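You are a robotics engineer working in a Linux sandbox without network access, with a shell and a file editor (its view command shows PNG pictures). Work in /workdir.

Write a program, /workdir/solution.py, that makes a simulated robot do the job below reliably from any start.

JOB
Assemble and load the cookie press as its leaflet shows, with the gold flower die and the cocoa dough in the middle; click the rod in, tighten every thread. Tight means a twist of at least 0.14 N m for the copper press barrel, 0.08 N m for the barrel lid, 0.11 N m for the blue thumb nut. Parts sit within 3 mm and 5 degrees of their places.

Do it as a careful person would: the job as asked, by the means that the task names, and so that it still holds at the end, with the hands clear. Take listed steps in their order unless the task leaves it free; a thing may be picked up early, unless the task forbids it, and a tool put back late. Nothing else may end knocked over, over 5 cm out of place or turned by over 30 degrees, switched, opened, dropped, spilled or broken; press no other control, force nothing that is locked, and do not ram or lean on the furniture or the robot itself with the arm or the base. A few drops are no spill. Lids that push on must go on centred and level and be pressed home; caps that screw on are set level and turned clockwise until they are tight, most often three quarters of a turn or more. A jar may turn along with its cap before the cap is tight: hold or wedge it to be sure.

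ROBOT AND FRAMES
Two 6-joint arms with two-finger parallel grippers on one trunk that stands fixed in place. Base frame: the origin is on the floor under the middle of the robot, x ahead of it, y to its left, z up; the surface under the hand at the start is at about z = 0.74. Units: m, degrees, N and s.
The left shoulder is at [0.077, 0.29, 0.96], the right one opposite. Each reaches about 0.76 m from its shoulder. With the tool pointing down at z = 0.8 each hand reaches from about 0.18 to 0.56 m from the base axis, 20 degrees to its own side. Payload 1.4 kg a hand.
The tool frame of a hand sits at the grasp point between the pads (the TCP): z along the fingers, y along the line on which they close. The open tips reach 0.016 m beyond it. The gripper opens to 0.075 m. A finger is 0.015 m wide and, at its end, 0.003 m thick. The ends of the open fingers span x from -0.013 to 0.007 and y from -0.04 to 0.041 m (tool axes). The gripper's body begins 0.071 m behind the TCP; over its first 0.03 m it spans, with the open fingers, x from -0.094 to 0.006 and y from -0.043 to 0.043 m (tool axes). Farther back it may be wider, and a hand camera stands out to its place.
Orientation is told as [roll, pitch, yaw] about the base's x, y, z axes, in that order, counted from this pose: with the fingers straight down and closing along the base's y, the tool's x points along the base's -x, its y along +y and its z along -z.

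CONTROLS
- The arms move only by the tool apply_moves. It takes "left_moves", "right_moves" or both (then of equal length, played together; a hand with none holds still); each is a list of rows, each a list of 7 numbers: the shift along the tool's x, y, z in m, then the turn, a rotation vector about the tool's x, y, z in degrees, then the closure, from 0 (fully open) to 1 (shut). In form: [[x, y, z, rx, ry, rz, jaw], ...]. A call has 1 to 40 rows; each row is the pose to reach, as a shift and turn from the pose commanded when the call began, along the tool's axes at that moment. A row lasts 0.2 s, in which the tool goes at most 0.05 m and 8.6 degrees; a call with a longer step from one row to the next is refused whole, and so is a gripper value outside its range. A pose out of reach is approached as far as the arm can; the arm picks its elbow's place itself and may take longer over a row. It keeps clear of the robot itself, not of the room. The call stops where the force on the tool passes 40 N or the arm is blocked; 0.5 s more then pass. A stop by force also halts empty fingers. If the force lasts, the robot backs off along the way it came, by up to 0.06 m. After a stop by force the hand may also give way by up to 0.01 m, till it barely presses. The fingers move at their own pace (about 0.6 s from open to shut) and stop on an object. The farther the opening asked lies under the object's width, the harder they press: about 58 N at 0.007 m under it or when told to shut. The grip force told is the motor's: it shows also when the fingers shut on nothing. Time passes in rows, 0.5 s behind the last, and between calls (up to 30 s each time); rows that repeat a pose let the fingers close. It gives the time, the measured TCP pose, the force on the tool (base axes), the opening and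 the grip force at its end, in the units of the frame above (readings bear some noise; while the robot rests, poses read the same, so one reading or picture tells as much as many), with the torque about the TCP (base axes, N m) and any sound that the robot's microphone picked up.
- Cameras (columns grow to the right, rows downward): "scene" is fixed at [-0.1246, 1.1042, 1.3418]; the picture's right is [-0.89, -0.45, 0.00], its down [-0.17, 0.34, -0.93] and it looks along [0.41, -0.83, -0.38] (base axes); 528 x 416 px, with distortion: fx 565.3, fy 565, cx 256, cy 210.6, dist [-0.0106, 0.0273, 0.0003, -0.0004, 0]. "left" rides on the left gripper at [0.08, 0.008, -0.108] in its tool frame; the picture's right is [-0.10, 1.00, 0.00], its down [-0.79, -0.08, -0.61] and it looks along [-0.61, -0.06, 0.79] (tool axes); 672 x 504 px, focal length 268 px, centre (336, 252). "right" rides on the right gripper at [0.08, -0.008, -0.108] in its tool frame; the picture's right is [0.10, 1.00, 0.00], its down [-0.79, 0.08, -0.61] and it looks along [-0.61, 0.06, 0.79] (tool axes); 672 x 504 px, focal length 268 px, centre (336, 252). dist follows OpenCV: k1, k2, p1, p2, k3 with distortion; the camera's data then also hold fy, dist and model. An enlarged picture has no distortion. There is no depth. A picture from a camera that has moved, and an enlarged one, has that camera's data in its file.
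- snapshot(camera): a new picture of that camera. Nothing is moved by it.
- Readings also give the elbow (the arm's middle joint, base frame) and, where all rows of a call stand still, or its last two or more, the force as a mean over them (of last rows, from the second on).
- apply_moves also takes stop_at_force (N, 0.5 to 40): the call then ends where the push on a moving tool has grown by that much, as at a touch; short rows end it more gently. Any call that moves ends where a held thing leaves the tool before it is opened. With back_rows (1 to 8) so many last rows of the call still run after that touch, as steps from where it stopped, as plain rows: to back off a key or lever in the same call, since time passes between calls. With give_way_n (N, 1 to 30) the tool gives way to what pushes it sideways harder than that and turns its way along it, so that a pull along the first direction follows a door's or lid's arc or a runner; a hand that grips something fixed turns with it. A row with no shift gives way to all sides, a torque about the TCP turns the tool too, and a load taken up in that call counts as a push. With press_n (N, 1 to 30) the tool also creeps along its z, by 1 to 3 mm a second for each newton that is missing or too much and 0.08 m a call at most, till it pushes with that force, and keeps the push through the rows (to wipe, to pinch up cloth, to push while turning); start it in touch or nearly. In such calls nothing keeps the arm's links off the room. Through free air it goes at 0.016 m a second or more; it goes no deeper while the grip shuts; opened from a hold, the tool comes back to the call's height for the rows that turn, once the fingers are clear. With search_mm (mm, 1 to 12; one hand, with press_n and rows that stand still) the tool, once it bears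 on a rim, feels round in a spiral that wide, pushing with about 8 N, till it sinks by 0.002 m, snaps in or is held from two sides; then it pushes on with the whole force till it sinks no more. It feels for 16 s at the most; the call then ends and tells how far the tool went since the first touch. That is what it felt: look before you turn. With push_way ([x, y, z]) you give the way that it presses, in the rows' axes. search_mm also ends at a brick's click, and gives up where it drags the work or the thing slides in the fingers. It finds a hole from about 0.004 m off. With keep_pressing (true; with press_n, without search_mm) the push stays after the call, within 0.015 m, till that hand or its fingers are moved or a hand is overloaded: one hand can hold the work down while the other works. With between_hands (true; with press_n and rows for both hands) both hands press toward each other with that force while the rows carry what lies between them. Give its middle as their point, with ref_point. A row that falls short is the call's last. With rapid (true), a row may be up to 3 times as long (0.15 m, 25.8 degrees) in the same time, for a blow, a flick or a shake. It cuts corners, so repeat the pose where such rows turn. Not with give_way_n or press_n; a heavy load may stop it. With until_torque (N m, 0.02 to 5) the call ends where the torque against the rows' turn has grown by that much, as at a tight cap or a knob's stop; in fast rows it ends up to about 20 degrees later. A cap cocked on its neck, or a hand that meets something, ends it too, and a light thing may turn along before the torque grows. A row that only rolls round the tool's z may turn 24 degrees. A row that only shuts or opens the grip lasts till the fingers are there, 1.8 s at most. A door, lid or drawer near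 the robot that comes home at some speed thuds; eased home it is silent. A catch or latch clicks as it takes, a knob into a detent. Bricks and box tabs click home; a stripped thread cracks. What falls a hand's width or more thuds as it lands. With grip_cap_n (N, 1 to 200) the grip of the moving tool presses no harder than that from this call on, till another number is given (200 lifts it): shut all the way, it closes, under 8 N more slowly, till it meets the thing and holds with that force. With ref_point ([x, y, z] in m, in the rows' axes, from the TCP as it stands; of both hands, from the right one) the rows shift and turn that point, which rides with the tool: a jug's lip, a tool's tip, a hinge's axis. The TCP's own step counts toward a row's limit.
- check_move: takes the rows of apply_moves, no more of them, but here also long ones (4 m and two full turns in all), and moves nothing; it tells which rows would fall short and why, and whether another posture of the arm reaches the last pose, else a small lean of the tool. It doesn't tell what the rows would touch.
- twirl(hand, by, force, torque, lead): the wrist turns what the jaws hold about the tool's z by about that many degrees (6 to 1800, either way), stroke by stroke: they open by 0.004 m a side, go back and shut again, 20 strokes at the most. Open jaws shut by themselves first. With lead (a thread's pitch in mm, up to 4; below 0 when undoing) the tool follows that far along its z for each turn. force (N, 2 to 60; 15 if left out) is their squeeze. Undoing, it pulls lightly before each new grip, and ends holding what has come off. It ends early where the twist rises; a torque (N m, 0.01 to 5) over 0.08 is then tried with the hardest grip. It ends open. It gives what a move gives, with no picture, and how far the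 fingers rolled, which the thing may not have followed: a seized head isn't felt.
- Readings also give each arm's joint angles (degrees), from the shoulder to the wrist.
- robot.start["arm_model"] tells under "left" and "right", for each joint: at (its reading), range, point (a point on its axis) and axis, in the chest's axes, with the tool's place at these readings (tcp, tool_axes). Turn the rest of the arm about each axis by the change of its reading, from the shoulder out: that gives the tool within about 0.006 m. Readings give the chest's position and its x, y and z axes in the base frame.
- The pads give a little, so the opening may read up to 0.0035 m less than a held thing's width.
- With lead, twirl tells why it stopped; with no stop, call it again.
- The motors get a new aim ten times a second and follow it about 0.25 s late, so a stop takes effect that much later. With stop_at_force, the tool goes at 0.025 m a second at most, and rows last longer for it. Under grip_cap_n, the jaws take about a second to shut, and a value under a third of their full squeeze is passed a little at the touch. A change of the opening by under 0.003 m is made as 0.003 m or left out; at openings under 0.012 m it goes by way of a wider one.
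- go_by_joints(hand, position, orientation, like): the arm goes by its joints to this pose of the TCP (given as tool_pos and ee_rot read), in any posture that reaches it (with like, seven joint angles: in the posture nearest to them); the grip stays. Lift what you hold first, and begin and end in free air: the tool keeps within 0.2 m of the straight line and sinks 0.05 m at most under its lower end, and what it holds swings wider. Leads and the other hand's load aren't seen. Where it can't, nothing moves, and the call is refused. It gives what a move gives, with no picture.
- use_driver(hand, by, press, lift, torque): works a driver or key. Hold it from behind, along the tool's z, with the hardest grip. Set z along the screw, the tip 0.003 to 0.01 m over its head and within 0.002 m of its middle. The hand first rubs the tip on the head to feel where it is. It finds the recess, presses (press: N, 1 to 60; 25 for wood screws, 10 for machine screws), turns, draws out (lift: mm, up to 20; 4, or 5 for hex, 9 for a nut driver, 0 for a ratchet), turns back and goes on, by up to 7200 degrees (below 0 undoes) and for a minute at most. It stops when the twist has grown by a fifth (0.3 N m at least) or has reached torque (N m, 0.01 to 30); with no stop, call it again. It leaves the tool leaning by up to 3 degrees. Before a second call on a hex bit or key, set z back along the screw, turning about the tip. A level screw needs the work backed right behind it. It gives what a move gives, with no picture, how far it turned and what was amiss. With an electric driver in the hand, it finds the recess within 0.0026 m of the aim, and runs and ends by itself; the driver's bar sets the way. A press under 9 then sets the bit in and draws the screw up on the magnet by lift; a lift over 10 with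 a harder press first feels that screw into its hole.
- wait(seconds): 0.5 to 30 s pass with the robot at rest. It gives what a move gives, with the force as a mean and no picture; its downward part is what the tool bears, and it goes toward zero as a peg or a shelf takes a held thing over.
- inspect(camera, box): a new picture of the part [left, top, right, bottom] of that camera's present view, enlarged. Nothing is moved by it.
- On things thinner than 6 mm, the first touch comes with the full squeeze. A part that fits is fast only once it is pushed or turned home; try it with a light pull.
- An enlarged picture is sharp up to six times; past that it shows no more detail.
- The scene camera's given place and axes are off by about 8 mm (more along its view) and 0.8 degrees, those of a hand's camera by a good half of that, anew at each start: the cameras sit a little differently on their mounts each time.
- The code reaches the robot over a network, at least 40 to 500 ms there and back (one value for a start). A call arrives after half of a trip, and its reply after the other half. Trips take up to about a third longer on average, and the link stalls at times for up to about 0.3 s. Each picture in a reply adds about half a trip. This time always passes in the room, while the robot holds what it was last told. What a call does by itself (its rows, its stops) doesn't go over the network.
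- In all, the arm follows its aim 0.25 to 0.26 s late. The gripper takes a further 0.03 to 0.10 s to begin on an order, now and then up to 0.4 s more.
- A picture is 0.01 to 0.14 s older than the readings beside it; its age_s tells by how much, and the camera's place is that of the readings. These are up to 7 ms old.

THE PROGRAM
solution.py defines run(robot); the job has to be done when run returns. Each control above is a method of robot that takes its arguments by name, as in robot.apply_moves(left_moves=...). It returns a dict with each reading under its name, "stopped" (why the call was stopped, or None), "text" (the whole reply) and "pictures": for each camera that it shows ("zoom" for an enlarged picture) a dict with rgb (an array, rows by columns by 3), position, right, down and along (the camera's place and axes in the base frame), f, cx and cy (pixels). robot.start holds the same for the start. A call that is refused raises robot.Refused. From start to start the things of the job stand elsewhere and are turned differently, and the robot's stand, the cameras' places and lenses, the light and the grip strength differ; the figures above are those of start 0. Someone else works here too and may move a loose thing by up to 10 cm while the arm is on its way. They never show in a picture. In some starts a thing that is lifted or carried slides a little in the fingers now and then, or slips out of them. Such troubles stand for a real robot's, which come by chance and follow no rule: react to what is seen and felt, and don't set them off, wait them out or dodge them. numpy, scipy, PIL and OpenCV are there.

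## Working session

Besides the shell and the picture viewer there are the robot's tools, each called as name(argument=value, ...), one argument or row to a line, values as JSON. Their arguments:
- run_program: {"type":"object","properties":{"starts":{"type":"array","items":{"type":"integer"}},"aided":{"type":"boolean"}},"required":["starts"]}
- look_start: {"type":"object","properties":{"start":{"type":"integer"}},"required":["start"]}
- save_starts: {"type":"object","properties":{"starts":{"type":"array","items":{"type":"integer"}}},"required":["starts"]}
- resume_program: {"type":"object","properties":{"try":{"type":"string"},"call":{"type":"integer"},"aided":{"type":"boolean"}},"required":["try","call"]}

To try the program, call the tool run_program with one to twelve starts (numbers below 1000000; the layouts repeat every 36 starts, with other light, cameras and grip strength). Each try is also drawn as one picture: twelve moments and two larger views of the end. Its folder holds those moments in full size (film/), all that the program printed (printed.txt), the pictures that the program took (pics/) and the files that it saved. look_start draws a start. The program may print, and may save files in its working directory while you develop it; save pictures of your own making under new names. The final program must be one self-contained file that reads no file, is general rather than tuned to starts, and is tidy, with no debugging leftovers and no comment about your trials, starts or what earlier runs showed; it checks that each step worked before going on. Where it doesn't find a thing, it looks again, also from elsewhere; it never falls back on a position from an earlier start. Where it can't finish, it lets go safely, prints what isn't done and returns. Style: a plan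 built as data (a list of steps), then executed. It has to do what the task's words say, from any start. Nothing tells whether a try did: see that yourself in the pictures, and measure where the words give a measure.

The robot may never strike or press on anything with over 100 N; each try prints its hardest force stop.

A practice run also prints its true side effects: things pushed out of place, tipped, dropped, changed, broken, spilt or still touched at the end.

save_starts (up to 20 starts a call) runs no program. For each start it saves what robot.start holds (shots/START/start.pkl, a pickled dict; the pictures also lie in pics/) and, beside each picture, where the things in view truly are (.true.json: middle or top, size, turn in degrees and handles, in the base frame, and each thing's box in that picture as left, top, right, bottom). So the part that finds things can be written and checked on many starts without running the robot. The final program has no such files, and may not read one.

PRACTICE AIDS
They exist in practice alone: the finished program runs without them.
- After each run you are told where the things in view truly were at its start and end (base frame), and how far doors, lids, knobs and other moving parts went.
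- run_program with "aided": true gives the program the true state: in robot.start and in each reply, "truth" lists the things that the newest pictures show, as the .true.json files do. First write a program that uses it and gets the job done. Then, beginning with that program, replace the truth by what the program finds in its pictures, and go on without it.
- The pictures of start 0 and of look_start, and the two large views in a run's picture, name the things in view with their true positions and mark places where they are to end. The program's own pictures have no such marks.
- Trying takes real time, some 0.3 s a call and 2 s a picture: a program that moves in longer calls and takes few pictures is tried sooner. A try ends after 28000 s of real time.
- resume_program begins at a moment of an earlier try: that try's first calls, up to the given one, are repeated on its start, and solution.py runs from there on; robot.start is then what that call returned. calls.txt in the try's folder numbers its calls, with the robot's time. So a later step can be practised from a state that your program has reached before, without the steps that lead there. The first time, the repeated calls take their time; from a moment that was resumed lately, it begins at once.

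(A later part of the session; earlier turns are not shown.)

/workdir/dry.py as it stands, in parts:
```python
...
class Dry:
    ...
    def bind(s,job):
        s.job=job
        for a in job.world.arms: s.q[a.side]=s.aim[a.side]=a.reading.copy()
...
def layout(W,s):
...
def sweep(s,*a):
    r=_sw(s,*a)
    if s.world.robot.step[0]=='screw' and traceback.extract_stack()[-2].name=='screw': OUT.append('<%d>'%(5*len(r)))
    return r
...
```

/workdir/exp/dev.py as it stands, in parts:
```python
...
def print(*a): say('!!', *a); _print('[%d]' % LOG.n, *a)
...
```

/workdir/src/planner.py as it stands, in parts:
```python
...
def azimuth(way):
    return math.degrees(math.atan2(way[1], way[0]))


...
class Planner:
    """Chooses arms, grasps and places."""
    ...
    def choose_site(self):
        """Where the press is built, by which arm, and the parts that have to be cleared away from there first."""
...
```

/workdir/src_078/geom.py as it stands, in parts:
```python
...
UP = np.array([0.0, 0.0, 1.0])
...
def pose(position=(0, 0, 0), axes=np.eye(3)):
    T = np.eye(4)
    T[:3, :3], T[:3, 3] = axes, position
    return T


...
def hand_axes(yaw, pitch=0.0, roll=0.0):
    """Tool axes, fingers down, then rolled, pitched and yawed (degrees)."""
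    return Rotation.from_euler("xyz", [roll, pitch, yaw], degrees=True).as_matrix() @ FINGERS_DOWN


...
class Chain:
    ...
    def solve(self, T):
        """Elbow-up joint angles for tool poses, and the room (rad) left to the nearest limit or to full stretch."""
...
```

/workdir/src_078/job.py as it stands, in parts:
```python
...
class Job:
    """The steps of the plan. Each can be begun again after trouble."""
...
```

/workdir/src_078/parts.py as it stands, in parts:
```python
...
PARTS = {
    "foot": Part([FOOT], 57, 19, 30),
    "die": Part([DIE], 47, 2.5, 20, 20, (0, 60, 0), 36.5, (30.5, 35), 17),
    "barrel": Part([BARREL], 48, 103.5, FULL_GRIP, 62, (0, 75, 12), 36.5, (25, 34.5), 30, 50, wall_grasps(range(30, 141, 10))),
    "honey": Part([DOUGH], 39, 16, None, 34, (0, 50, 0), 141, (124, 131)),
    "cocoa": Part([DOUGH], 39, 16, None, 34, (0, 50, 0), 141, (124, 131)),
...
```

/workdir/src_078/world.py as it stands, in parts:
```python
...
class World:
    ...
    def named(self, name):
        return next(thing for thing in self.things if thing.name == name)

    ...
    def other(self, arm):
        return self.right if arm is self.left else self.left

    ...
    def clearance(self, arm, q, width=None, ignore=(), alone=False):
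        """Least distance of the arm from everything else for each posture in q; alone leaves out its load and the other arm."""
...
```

```bash
cd /workdir && cat exp/dev.py && cat src/shapes.py && cat t72.py | head -50
```

```text
import pickle, time, base64, zlib, os
np.set_printoptions(precision=2, suppress=True, linewidth=200)
class Logged:
    def __init__(self, robot):
        self._r = robot; self.Refused = robot.Refused; self.start = robot.start
        self._f = open('log.pkl', 'wb'); self.n = 0; self.t = 0; self.truth = robot.start.get('truth')
        self._put('start', {}, robot.start)
    def _put(self, name, kw, r):
        r = dict(r); r['pictures'] = {k: {a: b for a, b in v.items() if a != 'rgb'} for k, v in (r.get('pictures') or {}).items()}
        pickle.dump((self.n, name, kw, r), self._f); self._f.flush()
    def note(self, tag, data):
        pickle.dump((self.n, 'note', tag, data), self._f); self._f.flush()
    def __getattr__(self, name):
        f = getattr(self._r, name)
        def call(**kw):
            t0 = time.time(); r = f(**kw); r['real'] = time.time() - t0; self.n += 1; self.t = r.get('t', self.t); self._put(name, kw, r); [say('  HEARD', l) for l in r['text'].splitlines() if 'heard' in l]; r['stopped'] and say('  STOPPED', r['stopped']); self.truth = r.get('truth', self.truth); return r
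        return call
def say(*a):
    with open('trace.txt', 'a') as f: _print('[%d]' % LOG.n, *a, file=f)
_print = print
def print(*a): say('!!', *a); _print('[%d]' % LOG.n, *a)
NAMES = {'cookie press foot': 'foot', 'flower die': 'die', 'star die': 'other die', 'ribbon die': 'other die', 'honey dough round': 'honey',
         'cocoa dough round': 'cocoa', 'press piston': 'piston', 'press handle': 'handle', 'copper press barrel': 'barrel', 'piston rod': 'rod',
         'barrel lid': 'lid', 'blue thumb nut': 'nut', 'dough plate': 'plate', 'rod holder': 'rod holder', 'die holder': 'die holder'}
def true_things(truth):
    out = []; had = set()
    for t in truth:
        n = NAMES.get(t['name']); key = (t['name'], tuple(t['centre']))
        if not n or key in had: continue
        had.add(key)
        th = Thing(n); c = np.array(t['centre']); R = rot(UP * math.radians(t['yaw']))
        if n == 'barrel':
            R = R @ rot(UP * math.pi) @ rot([0, math.radians(88.5), 0]); th.T = pose([c[0], c[1], 0.7652] - 0.056 * R[:, 2], R)
        else:
            z = {'die': .76, 'other die': .76, 'honey': .7437, 'cocoa': .7437, 'rod': .748}.get(n, .74)
            th.T = pose([c[0], c[1], z], R @ rot(UP * math.pi / 2) if n == 'die holder' else R)
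        out.append(th)
    return out
def tell_truth(*names):
    LOG.snapshot(camera='scene')
    for t in LOG.truth or []:
        if NAMES.get(t['name']) in names: say('   true', NAMES[t['name']], t['centre'], 'yaw', t['yaw'], 'tilt', t.get('tilt'), t.get('foot_top_z'))
def draw(pic, solids, covers=(), img=None, col=(255, 0, 255)):
    img = pic.rgb.copy() if img is None else img
    o, P, t, g = visible_edges(pic, solids, covers, spacing=6)
    if len(o):
        for x, y in edge_pixels(pic, [T for _, T in solids], o, P, t)[0]: cv2.circle(img, (int(x * 16), int(y * 16)), 14, col, -1, cv2.LINE_AA, 4)
    return img
_find = World.find
def find(self, picture, thing, spread, *a, **kw):
    guess = kw.get('guess'); guess = self.pose_of(thing) if guess is None else guess
    fit = _find(self, picture, thing, spread, *a, **kw)
    if not hasattr(picture, 'n'): picture.n = LOG.n
    LOG.note('find', dict(n=picture.n, name=thing.name, C=picture.T, guess=guess, T=fit and fit.T, support=fit and fit.support, tool=picture.arm.tool, side=picture.arm.side, width=picture.arm.width, spread=spread))
    if fit and picture.zoom > 1.05 and not (kw.get('only') or len(a) > 3):
        picture.drawn = draw(picture, thing.solids(inv(picture.T) @ fit.T), self.covers(picture, thing), getattr(picture, 'drawn', None), (0, 255, 0) if thing.grip is not None else (255, 0, 255))
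        cv2.imwrite('fit_%03d.jpg' % picture.n, picture.drawn[..., ::-1])
        if VERBOSE: say('  find', thing.name, 'sup %.2f seen %.0f' % (fit.support, fit.seen * 1000), 'shift', (thing.middle(fit.T) - thing.middle(guess)) * 1000, 'turn', np.degrees(rotvec(fit.T[:3, :3] @ guess[:3, :3].T)))
    return fit
World.find = find
VERBOSE = True
class Saver(pickle.Pickler):
    def persistent_id(self, o):
        if isinstance(o, Logged): return ('robot',)
        if isinstance(o, (Turned, Block, Part)) :
            for k, v in globals().items():
                if v is o: return ('global', k)
            for k, v in PARTS.items():
                if v is o: return ('part', k)
        if isinstance(o, Picture): return ('none',)
        if isinstance(o, type) and globals().get(o.__name__) is o and o.__module__ == World.__module__: return ('global', o.__name__)
class Loader(pickle.Unpickler):
    def persistent_load(self, p):
        return LOG if p[0] == 'robot' else None if p[0] == 'none' else PARTS[p[1]] if p[0] == 'part' else globals()[p[1]]
def save_state(job, tag):
    with open('state_%s.pkl' % tag, 'wb') as f: Saver(f, 2).dump((LOG.n, job))
    say('== state', tag, 't %.0f real %.0f s' % (LOG.t, time.time() - T0))
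def load_state():
    import io
    n, job = Loader(io.BytesIO(zlib.decompress(base64.b64decode(STATE)))).load(); LOG.n = n
    return job
def begin(robot):
    global LOG, T0
    LOG = Logged(robot); T0 = time.time()
    return LOG
_send = Arm.send
def send(self, aims, **options):
    before = self.reading, self.aim, self.adrift
    _send(self, aims, **options)
    LOG.note('send', dict(side=self.side, q0=before[0], aim0=before[1], adrift=before[2], aims=aims, q1=self.reading, options=options, force=self.force, torque=self.torque, held=self.held and self.held.name))
Arm.send = send

def traced(cls, name, show):
    f = getattr(cls, name)
    def g(self, *a, **kw):
        r = f(self, *a, **kw)
        say(' ', name, *show(self, r, *a, **kw)); return r
    setattr(cls, name, g)
traced(Hands, 'take', lambda s, r, thing, move: (thing.name, move.arm.side, 'cost %.1f lean %.0f' % (move.cost, tilt(move.start @ move.grasp @ pose(axes=FINGERS_DOWN))), 'w %.1f f %.1f' % (move.arm.width * 1000, move.arm.squeeze),
       'grip err', (inv(thing.grip) @ inv(move.grasp))[:3, 3] * 1000, np.degrees(rotvec((inv(thing.grip) @ inv(move.grasp))[:3, :3]))))
traced(Hands, 'lower', lambda s, r, arm, start, end, step: ('from %.1f to %.1f reached %.1f' % tuple((z - TABLE) * 1000 for z in (start[2, 3], end[2, 3], s.world.pose_of(arm.held)[2, 3])), 'off', (arm.held.T - end)[:2, 3] * 1000, 'tilt %.1f' % tilt(arm.held.T), 'F', arm.force))
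traced(Hands, 'twist', lambda s, r, arm, thing, grip, angles, push, limit: (thing.name, 'asked %.0f screwed %.0f' % (angles[-1], thing.screwed), 'result', r, 'tq', arm.torque, 'F', arm.force, 'w %.1f' % (arm.width * 1000)))
traced(Hands, 'sight', lambda s, r, arm: (arm.held.name, 'shift', r * 1000, 'at', (s.world.pose_of(arm.held) - s.world.pressed[0].T)[:3, 3] * 1000))
traced(Hands, 'feel_rod', lambda s, r, arm, picture: ('pad at %.1f' % (apply(inv(arm.held.grip), PAD)[2] * 1000),))
traced(Job, 'prod', lambda s, r, die: (r,))
traced(Job, 'caught', lambda s, r, arm: (r,))
traced(Job, 'in_place', lambda s, r, thing, arm=None: (thing.name, r, (inv(s.foot.T) @ thing.T)[:3, 3] * 1000, 'tilt %.1f' % tilt(inv(s.foot.T) @ thing.T)))
traced(Planner, 'choose_site', lambda s, r: (r[0].side, s.site, [t.name for t in r[1]]))
traced(Job, 'read_square', lambda s, r, arm, rod: ('yaw %.1f' % (azimuth(rod.T[:3, 0]) % 90),))
traced(Job, 'level', lambda s, r, arm, thing: (thing.name, '%.1f' % (r * 1000), 'tilt %.1f' % tilt(thing.T)))
traced(Arm, 'flick', lambda s, r, depth, lower: ('aim z %.1f' % ((apply(s.chain.forward(s.aim + s.offsets), PALM_POINT)[2] - TABLE - 0.215) * 1000),))
def dev_run(robot, first=0, last=len(PLAN)):
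    import traceback
    robot = begin(robot)
    job = load_state() if STATE else Job(robot)
    for count, (action, name) in list(enumerate(PLAN))[first:last]:
        try:
            say('== step', count, action, name)
            job.do(action, name)
            save_state(job, '%02d' % (count + 1))
        except (Trouble, robot.Refused):
            say(traceback.format_exc())
            job.give_up()
            print('Not done from', action, name)
            return job
        except Exception:
            print(traceback.format_exc()[-900:])
            return job
    print('done t %.0f real %.0f' % (LOG.t, time.time() - T0))
    return job


def rounded(length, width, radius):
    a = np.radians([0, 30, 60, 90])
    corner = np.array([length, width]) / 2 - radius + radius * np.stack([np.cos(a), np.sin(a)], 1)
    half = np.vstack([corner, corner[::-1] * [-1, 1]])
    return np.vstack([half, -half])


def rectangle(length, width):
    return np.array([(1, 1), (-1, 1), (-1, -1), (1, -1)]) * [length / 2, width / 2]


def ring(middle, radius):
    loop = [middle + radius * heading(angle) for angle in range(0, 361, 30)]
    return list(zip(loop, loop[1:]))


FOOT = Turned([(39, 0), (40, 0), (40, 3), (28.5, 15.6), (28.5, 32), (27.5, 33), (25.7, 33), (24.5, 31.5), (24.5, 17),
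               (20, 17), (20, 13), (25, 13)], [1, 2, 5, 6, 9, 10], [2, 3])
DIE = Turned([(0, 0), (22.5, 0), (23.5, 1), (23.5, 6.8), (20.3, 6.8), (20.3, 1.9), (0, 1.9)], [2, 3, 4, 5], [2])
HOLES = Lines(1000 * DIE.corners, sum((ring(1.9 * UP + 10.4 * heading(a), 3.5) for a in range(0, 360, 60)), ring(1.9 * UP, 2.95)))
BARREL = Turned([(22, 0), (23.2, 0), (23.7, 0.9), (23.7, 9), (24, 9.2), (24, 97.5), (26.5, 100), (24, 101), (24, 111.3),
                 (23.3, 112), (22, 112)], [0, 2, 6, 7, 9, 10], [4, 7])
DOUGH = Turned([(0, 0), (18, 0), (19.5, 1.6), (19.5, 25.2), (18.3, 28.6), (10, 29.7), (0, 30)], [], [2], soft=[1, 2, 3, 4])
PISTON = Turned([(0, 0), (19.5, 0), (20.5, 1.4), (20.5, 10), (19.5, 11), (9, 11), (9, 26), (6.35, 26), (5.3, 25), (5.3, 11),
                 (0, 11)], [2, 3, 4, 6, 7, 8], [2, 5])
SHAFT = Turned([(0, 0), (5, 0), (5, 71.9), (0, 71.9)], [1, 2], [1])
SQUARE = prism(rectangle(7.07, 7.07), 72, 82, uprights=True, floor=False)
STUD = Turned([(0, 82.1), (2.85, 82.1), (2.85, 84.5), (2.85, 92.5), (2, 94), (0, 94)], [4], [2, 3])
LID = Turned([(25, 0), (27, 0), (28.2, 1.5), (28.2, 12.8), (26.7, 15.4), (10.9, 15.4), (9.9, 22.3), (6.5, 22.3), (5.6, 21.3),
              (5.6, 12), (25, 12)], [4, 5, 6, 7, 8], [2], soft=[1, 2, 3])
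HANDLE = prism(rounded(88, 20, 8), 0, 12, [rectangle(9, 9)])
NUT = Turned([(0, 0), (11.5, 0), (12.6, 1.5), (12.6, 12.7), (11.5, 14.7), (6, 16.8), (0, 17)], [], [2], soft=[1, 2, 3, 4, 5])
PLATE = Turned([(0, 0), (62, 0), (83, 8), (83, 11), (76, 11), (60, 3.7), (0, 3.7)], [3], [])
ROD_HOLDER = prism(rectangle(56, 56), 0, 32, uprights=True)
DIE_HOLDER = prism(rectangle(236, 60), 0, 12, uprights=True)
SHELF = prism(rectangle(320, 920), 800, 850)
from dv import *
import re
for run in sorted(glob.glob('runs/078*')+glob.glob('runs/073*')):
    L=loadlog(run); T=open(run+'/trace.txt').read().splitlines(); R={x[0]:x for x in L if x[1] in('apply_moves','wait')}
    ends=[int(m.group(1)) for m in (re.match(r'\[(\d+)\]\s+twist nut asked (\d+) screwed (\d+)',l) for l in T) if m]
    if not ends: continue
    back=[];fwd=[];shut=[]; hz=[]
    for k in range(ends[0],ends[-2]+1):
        if k in R and R[k][2].get('rapid'):
            turn=R[k][2]['left_moves'][-1][5]; (fwd if turn>0 else back).append(R[k][3]['left_torque'][2]); hz.append(R[k][3]['right_torque'][2])
        elif k in R and 'grip_cap_n' in R[k][2]: shut.append(R[k][3]['left_torque'][2])
    top=[k for k in range(ends[-1]-4,ends[-1]) if k in R]
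    print(run[5:].replace('start',''),'fwd %.3f back %.3f shut %.3f sd %.3f'%(np.mean(fwd),np.mean(back),np.mean(shut),np.std(fwd)),'holder grip %.1f w %.1f'%(R[ends[-1]][3]['right_grasp_force'],1000*R[ends[-1]][3]['right_width']),
      'holder tz %.2f -> %.2f'%(np.mean(hz),np.mean([R[k][3]['right_torque'][2] for k in top])),'worker %.2f'%np.mean([R[k][3]['left_torque'][2] for k in top]))
```

```bash
cd /workdir && cp -r src src_e3 && cat > t73.py <<'EOF'
import sys
args=sys.argv[1:]; sys.argv=sys.argv[:1]
from dry import *
from dry import _sw
Planner.sweep=_sw
for s in map(int,args):
    r=Dry(); job=Job(r); r.bind(job); layout(job.world,s); W=job.world; P=job.planner
    W.pressed=[]; worker,way=P.choose_site(); point=P.site; holder=W.other(worker); nut=W.named('nut')
    gone=[t for t in W.things if t.name in PARTS]
    print(s,worker.side,point.round(3),'far %.3f'%np.linalg.norm((point-holder.base)[:2]),'az %.0f'%azimuth(point-holder.base))
    for name,h,back0,leans,op in (('rod',0.158,0.008,(86,92),0.026),('han',0.195,0.046,(86,92),0.075),('han',0.195,0.046,(100,),0.075),('han',0.195,0.046,(76,),0.075)):
        out=[]
        for yaw in range(0,360,10):
            best=None
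            for lean in leans:
                tool=pose(point+h*UP,hand_axes(yaw,-lean))@pose([0,0,-back0])
                q,room=holder.chain.solve(np.stack([tool@pose([0,0,-b]) for b in (0,0.02,0.045)]))
                if room.min()<0.036: continue
                clear=W.clearance(holder,q,op,ignore=gone,alone=True).min()
                if clear<0.002: continue
                n=5*len(P.sweep(worker,nut,point+PARTS['nut'].rest*UP,q[0]))
                if best is None or n>best[0]: best=(n,room.min(),clear,azimuth(tool[:3,2]))
            if best: out.append('%d:%d'%(best[3],best[0]))
        print('  ',name,leans,' '.join(out))
EOF
python3 t73.py 1 2 3 13 15 22 34
```

```text
Traceback (most recent call last):
  File "/workdir/t73.py", line 7, in <module>
    r=Dry(); job=Job(r); r.bind(job); layout(job.world,s); W=job.world; P=job.planner
  File "/workdir/dry.py", line 7, in __init__
    s.start=Fake('runs/059_start1').start; s.n=0; s.t=0; s.q={}; s.cart={}; s.aim={}; s.w={'left':.075,'right':.075}; s.f={'left':0,'right':0}; s.low=(1,); s.step=None
            ~~~~^^^^^^^^^^^^^^^^^^^
  File "/workdir/dv.py", line 18, in __init__
    s.L=loadlog(run); s.start=dict(s.L[0][3]); s.start['pictures']={h:picdata(f'{run}/pics/000_{h}.png') for h in ('left','right')}
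                                                                      ~~~~~~~^^^^^^^^^^^^^^^^^^^^^^^^^^^
  File "/workdir/dv.py", line 7, in picdata
    d=json.load(open(f[:-4]+'.json')); d['rgb']=np.array(Image.open(f).convert('RGB')); return d
                ~~~~^^^^^^^^^^^^^^^^
FileNotFoundError: [Errno 2] No such file or directory: 'runs/059_start1/pics/000_left.json'
```

```bash
cd /workdir && cat dv.py | head -40; ls runs/078_start37/pics | head -5; ls shots | head -3; ls shots/1 shots/1/pics
```

```text
import sys,json,pickle,glob,os,time
for _m in open('/workdir/src/ORDER').read().split(): exec(compile(open(f'/workdir/src/{_m}.py').read(),f'/workdir/src/{_m}.py','exec'))
_s=open('/workdir/exp/dev.py').read(); exec(_s[_s.index('NAMES ='):_s.index('def tell_truth')]); exec(_s[_s.index('def draw'):_s.index('_find =')])
from PIL import Image
np.set_printoptions(precision=2,suppress=True,linewidth=200)
def picdata(f):
    d=json.load(open(f[:-4]+'.json')); d['rgb']=np.array(Image.open(f).convert('RGB')); return d
def loadpic(f):
    d=picdata(f); p=Picture(d); p.T=camera_pose(d); p.name=f
    return p
def loadlog(run):
    L=[]; f=open(run+'/log.pkl','rb')
    while True:
        try: L.append(pickle.load(f))
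        except EOFError: return L
class Fake:
    def __init__(s,run):
        s.L=loadlog(run); s.start=dict(s.L[0][3]); s.start['pictures']={h:picdata(f'{run}/pics/000_{h}.png') for h in ('left','right')}
def savemont(imgs,out='v/a.png',cols=3,scale=1):
    if scale!=1: imgs=[cv2.resize(i,None,fx=scale,fy=scale,interpolation=cv2.INTER_AREA) for i in imgs]
    h=max(i.shape[0] for i in imgs); w=max(i.shape[1] for i in imgs); rows=(len(imgs)+cols-1)//cols
    M=np.zeros((h*rows,w*cols,3),np.uint8)
    for k,i in enumerate(imgs): M[(k//cols)*h:(k//cols)*h+i.shape[0],(k%cols)*w:(k%cols)*w+i.shape[1]]=i
    Image.fromarray(M).save(out)
class Loader(pickle.Unpickler):
    def persistent_load(self, p):
        return None if p[0] in('robot','none') else PARTS[p[1]] if p[0] == 'part' else globals()[p[1]]
def loadstate(f): return Loader(open(f,'rb')).load()[1]
def picfiles(run,L):
    fs=sorted([f for f in glob.glob(run+'/pics/*.png') if not os.path.basename(f).startswith('000')],key=lambda f:int(os.path.basename(f).split('_')[0]))
    return dict(zip([x[0] for x in L if x[1] in('inspect','snapshot')],fs))
000_left.json
000_left.png
000_right.json
000_right.png
000_scene.json
0
1
10
shots/1:
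pics
start.pkl

shots/1/pics:
000_left.json
000_left.png
000_left.true.json
000_right.json
000_right.png
000_right.true.json
000_scene.json
000_scene.png
000_scene.true.json
```

```bash
cd /workdir && mkdir -p runs/059_start1/pics && cp shots/1/pics/000_{left,right}.{png,json} runs/059_start1/pics/ && python3 t73.py 1 2 3 13 15 22 34
```

```text
1 left [0.37 0.17 0.74] far 0.562 az 56
   rod (86, 92) 0:235 9:235 19:235 29:235 40:235 49:235 59:235 70:235 80:235 90:235 99:235 109:235 119:70 -10:195
   han (86, 92) 40:175 49:165 59:155 70:145 80:135 90:125 99:115 109:105
   han (100,) 
   han (76,) 0:50 10:55 20:55 29:55 40:55 50:55 59:55 70:55 80:55 90:55 100:55 109:55 119:55
2 left [0.37 0.23 0.74] far 0.613 az 59
   rod (86, 92) 0:235 9:235 19:235 29:235 40:235 49:235 59:235 70:235 80:235 90:235 99:235 109:235 119:235
   han (86, 92) 40:185 49:175 59:165 70:155 80:145 90:135 99:125 109:115 119:105
   han (100,) 
   han (76,) 0:0 10:50 20:55 29:55 40:55 50:55 59:55 70:55 80:55 90:55 100:55 109:55 119:55
3 left [0.36 0.14 0.74] far 0.536 az 56
   rod (86, 92) 19:235 29:235 40:145 50:135 59:125 70:115 80:235 90:235 99:235 109:235 119:65
   han (86, 92) 40:175 49:165 59:145 70:145 80:135 90:125 99:115 109:105
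   han (100,) 
   han (76,) 0:45 10:60 20:60 29:60 40:60 50:60 59:60 70:60 80:60 90:60 100:60 109:60 119:60
13 left [0.34 0.34 0.74] far 0.693 az 67
   rod (86, 92) 40:235 49:235 59:235 70:235 80:235 90:235 99:235 109:235 119:235
   han (86, 92) 49:200 59:190 70:180 80:170 90:160 99:150 109:140 119:130
   han (100,) 50:235 59:235 70:235 79:235 90:235 100:235 110:235 119:235
   han (76,) 20:0 29:35 40:60 50:60 59:60 70:60 80:60 90:60 100:60 109:60
15 left [0.31 0.17 0.74] far 0.531 az 62
   rod (86, 92) 50:135 59:125 70:115 80:105 90:235 99:235 109:235 119:235
   han (86, 92) 59:145 70:135 80:135 90:125 99:115 109:105 119:85
   han (100,) 
   han (76,) 0:0 10:60 20:60 29:60 40:60 50:60 59:60 70:60 80:60 90:60 100:60 109:60 119:60
22 left [0.37 0.24 0.74] far 0.623 az 60
   rod (86, 92) 0:235 9:235 19:235 29:235 40:235 49:235 59:235 70:235 80:235 90:235 99:235 109:235 119:235
   han (86, 92) 40:190 49:180 59:170 70:160 80:150 90:140 99:130 109:120 119:110
   han (100,) 
   han (76,) 0:0 10:45 20:60 29:60 40:60 50:60 59:60 70:60 80:60 90:60 100:60 109:60 119:60
34 left [0.41 0.24 0.74] far 0.642 az 57
   rod (86, 92) 0:235 9:235 19:235 29:235 40:235 49:235 59:235 70:235 80:235 90:235 99:235 109:235 119:235
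   han (86, 92) 0:65 9:220 19:210 29:200 40:190 49:180 59:170 70:160 80:150 90:140 99:130 109:120 119:105
   han (100,) 10:235 20:235 29:235 90:235 100:235
   han (76,) 0:40 10:55 20:55 29:55 40:55 50:55 59:55 70:55 80:55 90:55 100:55 109:55
```

```bash
cd /workdir && cat src/geom.py && cat sub.py mk.py
```

```text
import copy
import functools
import math

import cv2
import numpy as np
from scipy import ndimage, optimize, spatial
from scipy.spatial.transform import Rotation

UP = np.array([0.0, 0.0, 1.0])
FINGERS_DOWN = np.diag([-1.0, 1.0, -1.0])


def first(entry):
    return entry[0]


def unit(v):
    v = np.asarray(v, float)
    return v / np.linalg.norm(v, axis=-1, keepdims=True)


def rot(vector):
    return cv2.Rodrigues(np.asarray(vector, float))[0]


def rotvec(matrix):
    return Rotation.from_matrix(matrix).as_rotvec()


def pose(position=(0, 0, 0), axes=np.eye(3)):
    T = np.eye(4)
    T[:3, :3], T[:3, 3] = axes, position
    return T


def inv(T):
    return pose(-T[:3, :3].T @ T[:3, 3], T[:3, :3].T)


def apply(T, points):
    return np.asarray(points, float) @ T[:3, :3].T + T[:3, 3]


def shifted(T, shift):
    return pose(T[:3, 3] + shift, T[:3, :3])


def turned(T, vector, about):
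    R = rot(vector)
    return pose(about + R @ (T[:3, 3] - about), R @ T[:3, :3])


def spun(T, degrees):
    """The pose turned about the upright through its origin by each of the angles."""
    return np.array([turned(T, UP * math.radians(angle), T[:3, 3]) for angle in degrees])


def swing(a, b):
    """Rotation vector that takes direction a to direction b."""
    c = np.cross(a, b)
    s = np.linalg.norm(c)
    return c / s * math.atan2(s, np.dot(a, b)) if s > 1e-9 else np.zeros(3)


def between(A, B, share):
    turn = rotvec(A[:3, :3].T @ B[:3, :3])
    return pose(A[:3, 3] + share * (B[:3, 3] - A[:3, 3]), A[:3, :3] @ rot(share * turn))


def gap(A, B):
    """Distance in m and angle in degrees between two poses."""
    return np.linalg.norm(A[:3, 3] - B[:3, 3]), math.degrees(np.linalg.norm(rotvec(A[:3, :3].T @ B[:3, :3])))


def wrap(angle, period=2 * math.pi):
    return (angle + period / 2) % period - period / 2


def heading(degrees):
    return np.array([math.cos(math.radians(degrees)), math.sin(math.radians(degrees)), 0.0])


def hand_axes(yaw, pitch=0.0, roll=0.0):
    """Tool axes, fingers down, then rolled, pitched and yawed (degrees)."""
    return Rotation.from_euler("xyz", [roll, pitch, yaw], degrees=True).as_matrix() @ FINGERS_DOWN


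def rpy(axes):
    return Rotation.from_matrix(axes @ FINGERS_DOWN).as_euler("xyz", degrees=True)


def turns_about(axis, angles):
    """Rotation matrices about one axis for an array of angles."""
    K = np.array([[0, -axis[2], axis[1]], [axis[2], 0, -axis[0]], [-axis[1], axis[0], 0]])
    a = np.asarray(angles, float)[..., None, None]
    return np.eye(3) + np.sin(a) * K + (1 - np.cos(a)) * (K @ K)


def angle_about(axis, a, b):
    """Signed angle from a to b, seen along the axis."""
    along = (a @ axis) * (b @ axis)
    return np.arctan2(np.cross(a, b) @ axis, np.sum(a * b, -1) - along)


class Chain:
    """Kinematics of one arm, in the base frame and in radians."""

    def __init__(self, model, chest):
        used = [0, 1, 3, 4, 5, 6]
        self.q0 = np.radians(model["at"])[used]
        self.low, self.high = np.radians(model["range"])[used].T
        self.points = apply(chest, model["point"])[used]
        self.axes = unit(np.array(model["axis"])[used] @ chest[:3, :3].T)
        u, _, v = np.linalg.svd(np.array(model["tool_axes"]).T)
        self.tool = chest @ pose(model["tcp"], u @ v)
        self.wrist = self.points[4] + self.axes[4] * (self.axes[4] @ (self.points[5] - self.points[4]))

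    def moved(self, T):
        chain = copy.copy(self)
        chain.points, chain.axes = apply(T, self.points), self.axes @ T[:3, :3].T
        chain.tool, chain.wrist = T @ self.tool, apply(T, self.wrist)
        return chain

    def links(self, q):
        """The displacement of each link from where the model gives it: [..., 6, 4, 4]."""
        q = np.asarray(q, float)
        out, T = [], np.eye(4)
        for j in range(6):
            step = np.zeros(q.shape[:-1] + (4, 4))
            step[..., :3, :3] = turns_about(self.axes[j], q[..., j] - self.q0[j])
            step[..., :3, 3] = self.points[j] - step[..., :3, :3] @ self.points[j]
            step[..., 3, 3] = 1
            T = T @ step
            out.append(T)
        return np.stack(out, -3)

    def forward(self, q):
        return self.links(q)[..., 5, :, :] @ self.tool

    def solve(self, T):
        """Elbow-up joint angles for tool poses, and the room (rad) left to the nearest limit or to full stretch."""
        D = np.asarray(T) @ inv(self.tool)
        a, p = self.axes, self.points
        wrist = D[..., :3, :3] @ self.wrist + D[..., :3, 3]
        d1 = angle_about(a[0], self.wrist - p[0], wrist - p[0])
        back = turns_about(a[0], -d1)
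        R = back @ D[..., :3, :3]
        wrist = (back @ (wrist - p[0])[..., None])[..., 0] + p[0]
        roll_axis = R @ a[5]
        side = np.cross(a[4], a[5]) @ a[1]
        d5 = (np.arcsin(np.clip(roll_axis @ a[1], -1, 1)) - math.asin(a[5] @ a[1])) * np.sign(side)
        R5 = turns_about(a[4], d5)
        pitch = angle_about(a[1], R5 @ a[5], roll_axis)
        Rp = turns_about(a[1], pitch)
        d6 = angle_about(a[5], a[4], np.swapaxes(Rp @ R5, -1, -2) @ R @ a[4])
        reach = wrist - Rp @ (self.wrist - p[3]) - p[1]
        flat = np.eye(3) - np.outer(a[1], a[1])
        upper, fore = flat @ (p[2] - p[1]), flat @ (p[3] - p[2])
        lu, lf = np.linalg.norm(upper), np.linalg.norm(fore)
        cosine = (np.sum((reach @ flat) ** 2, -1) - lu ** 2 - lf ** 2) / (2 * lu * lf)
        bend = angle_about(a[1], upper, fore)
        d3 = np.sign(bend) * np.arccos(np.clip(cosine, -1, 1)) - bend
        d2 = angle_about(a[1], upper + turns_about(a[1], d3) @ fore, reach)
        q = self.q0 + np.stack([d1, d2, d3, pitch - d2 - d3, d5, d6], -1)
        middle = (self.low + self.high) / 2
        q = middle + wrap(q - middle)
        return q, np.minimum(np.minimum(q - self.low, self.high - q).min(-1), 1.5 * (1 - np.abs(cosine)))
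def sub(f,a,b,n=1):
    s=open(f'/workdir/src/{f}.py').read(); assert s.count(a)==n,(f,a,s.count(a)); open(f'/workdir/src/{f}.py','w').write(s.replace(a,b))
import sys,base64,zlib
# mk.py exp/file.py [state.pkl]
src=''.join(open(f'/workdir/src/{m}.py').read() for m in open('/workdir/src/ORDER').read().split())
if len(sys.argv)>1:
    src+=open('/workdir/exp/dev.py').read()
    src+='STATE = %r\n'%(base64.b64encode(zlib.compress(open(sys.argv[2],'rb').read())) if len(sys.argv)>2 else None)
    src+=open(sys.argv[1]).read()
compile(src,'solution.py','exec')
open('/workdir/solution.py','w').write(src)
```

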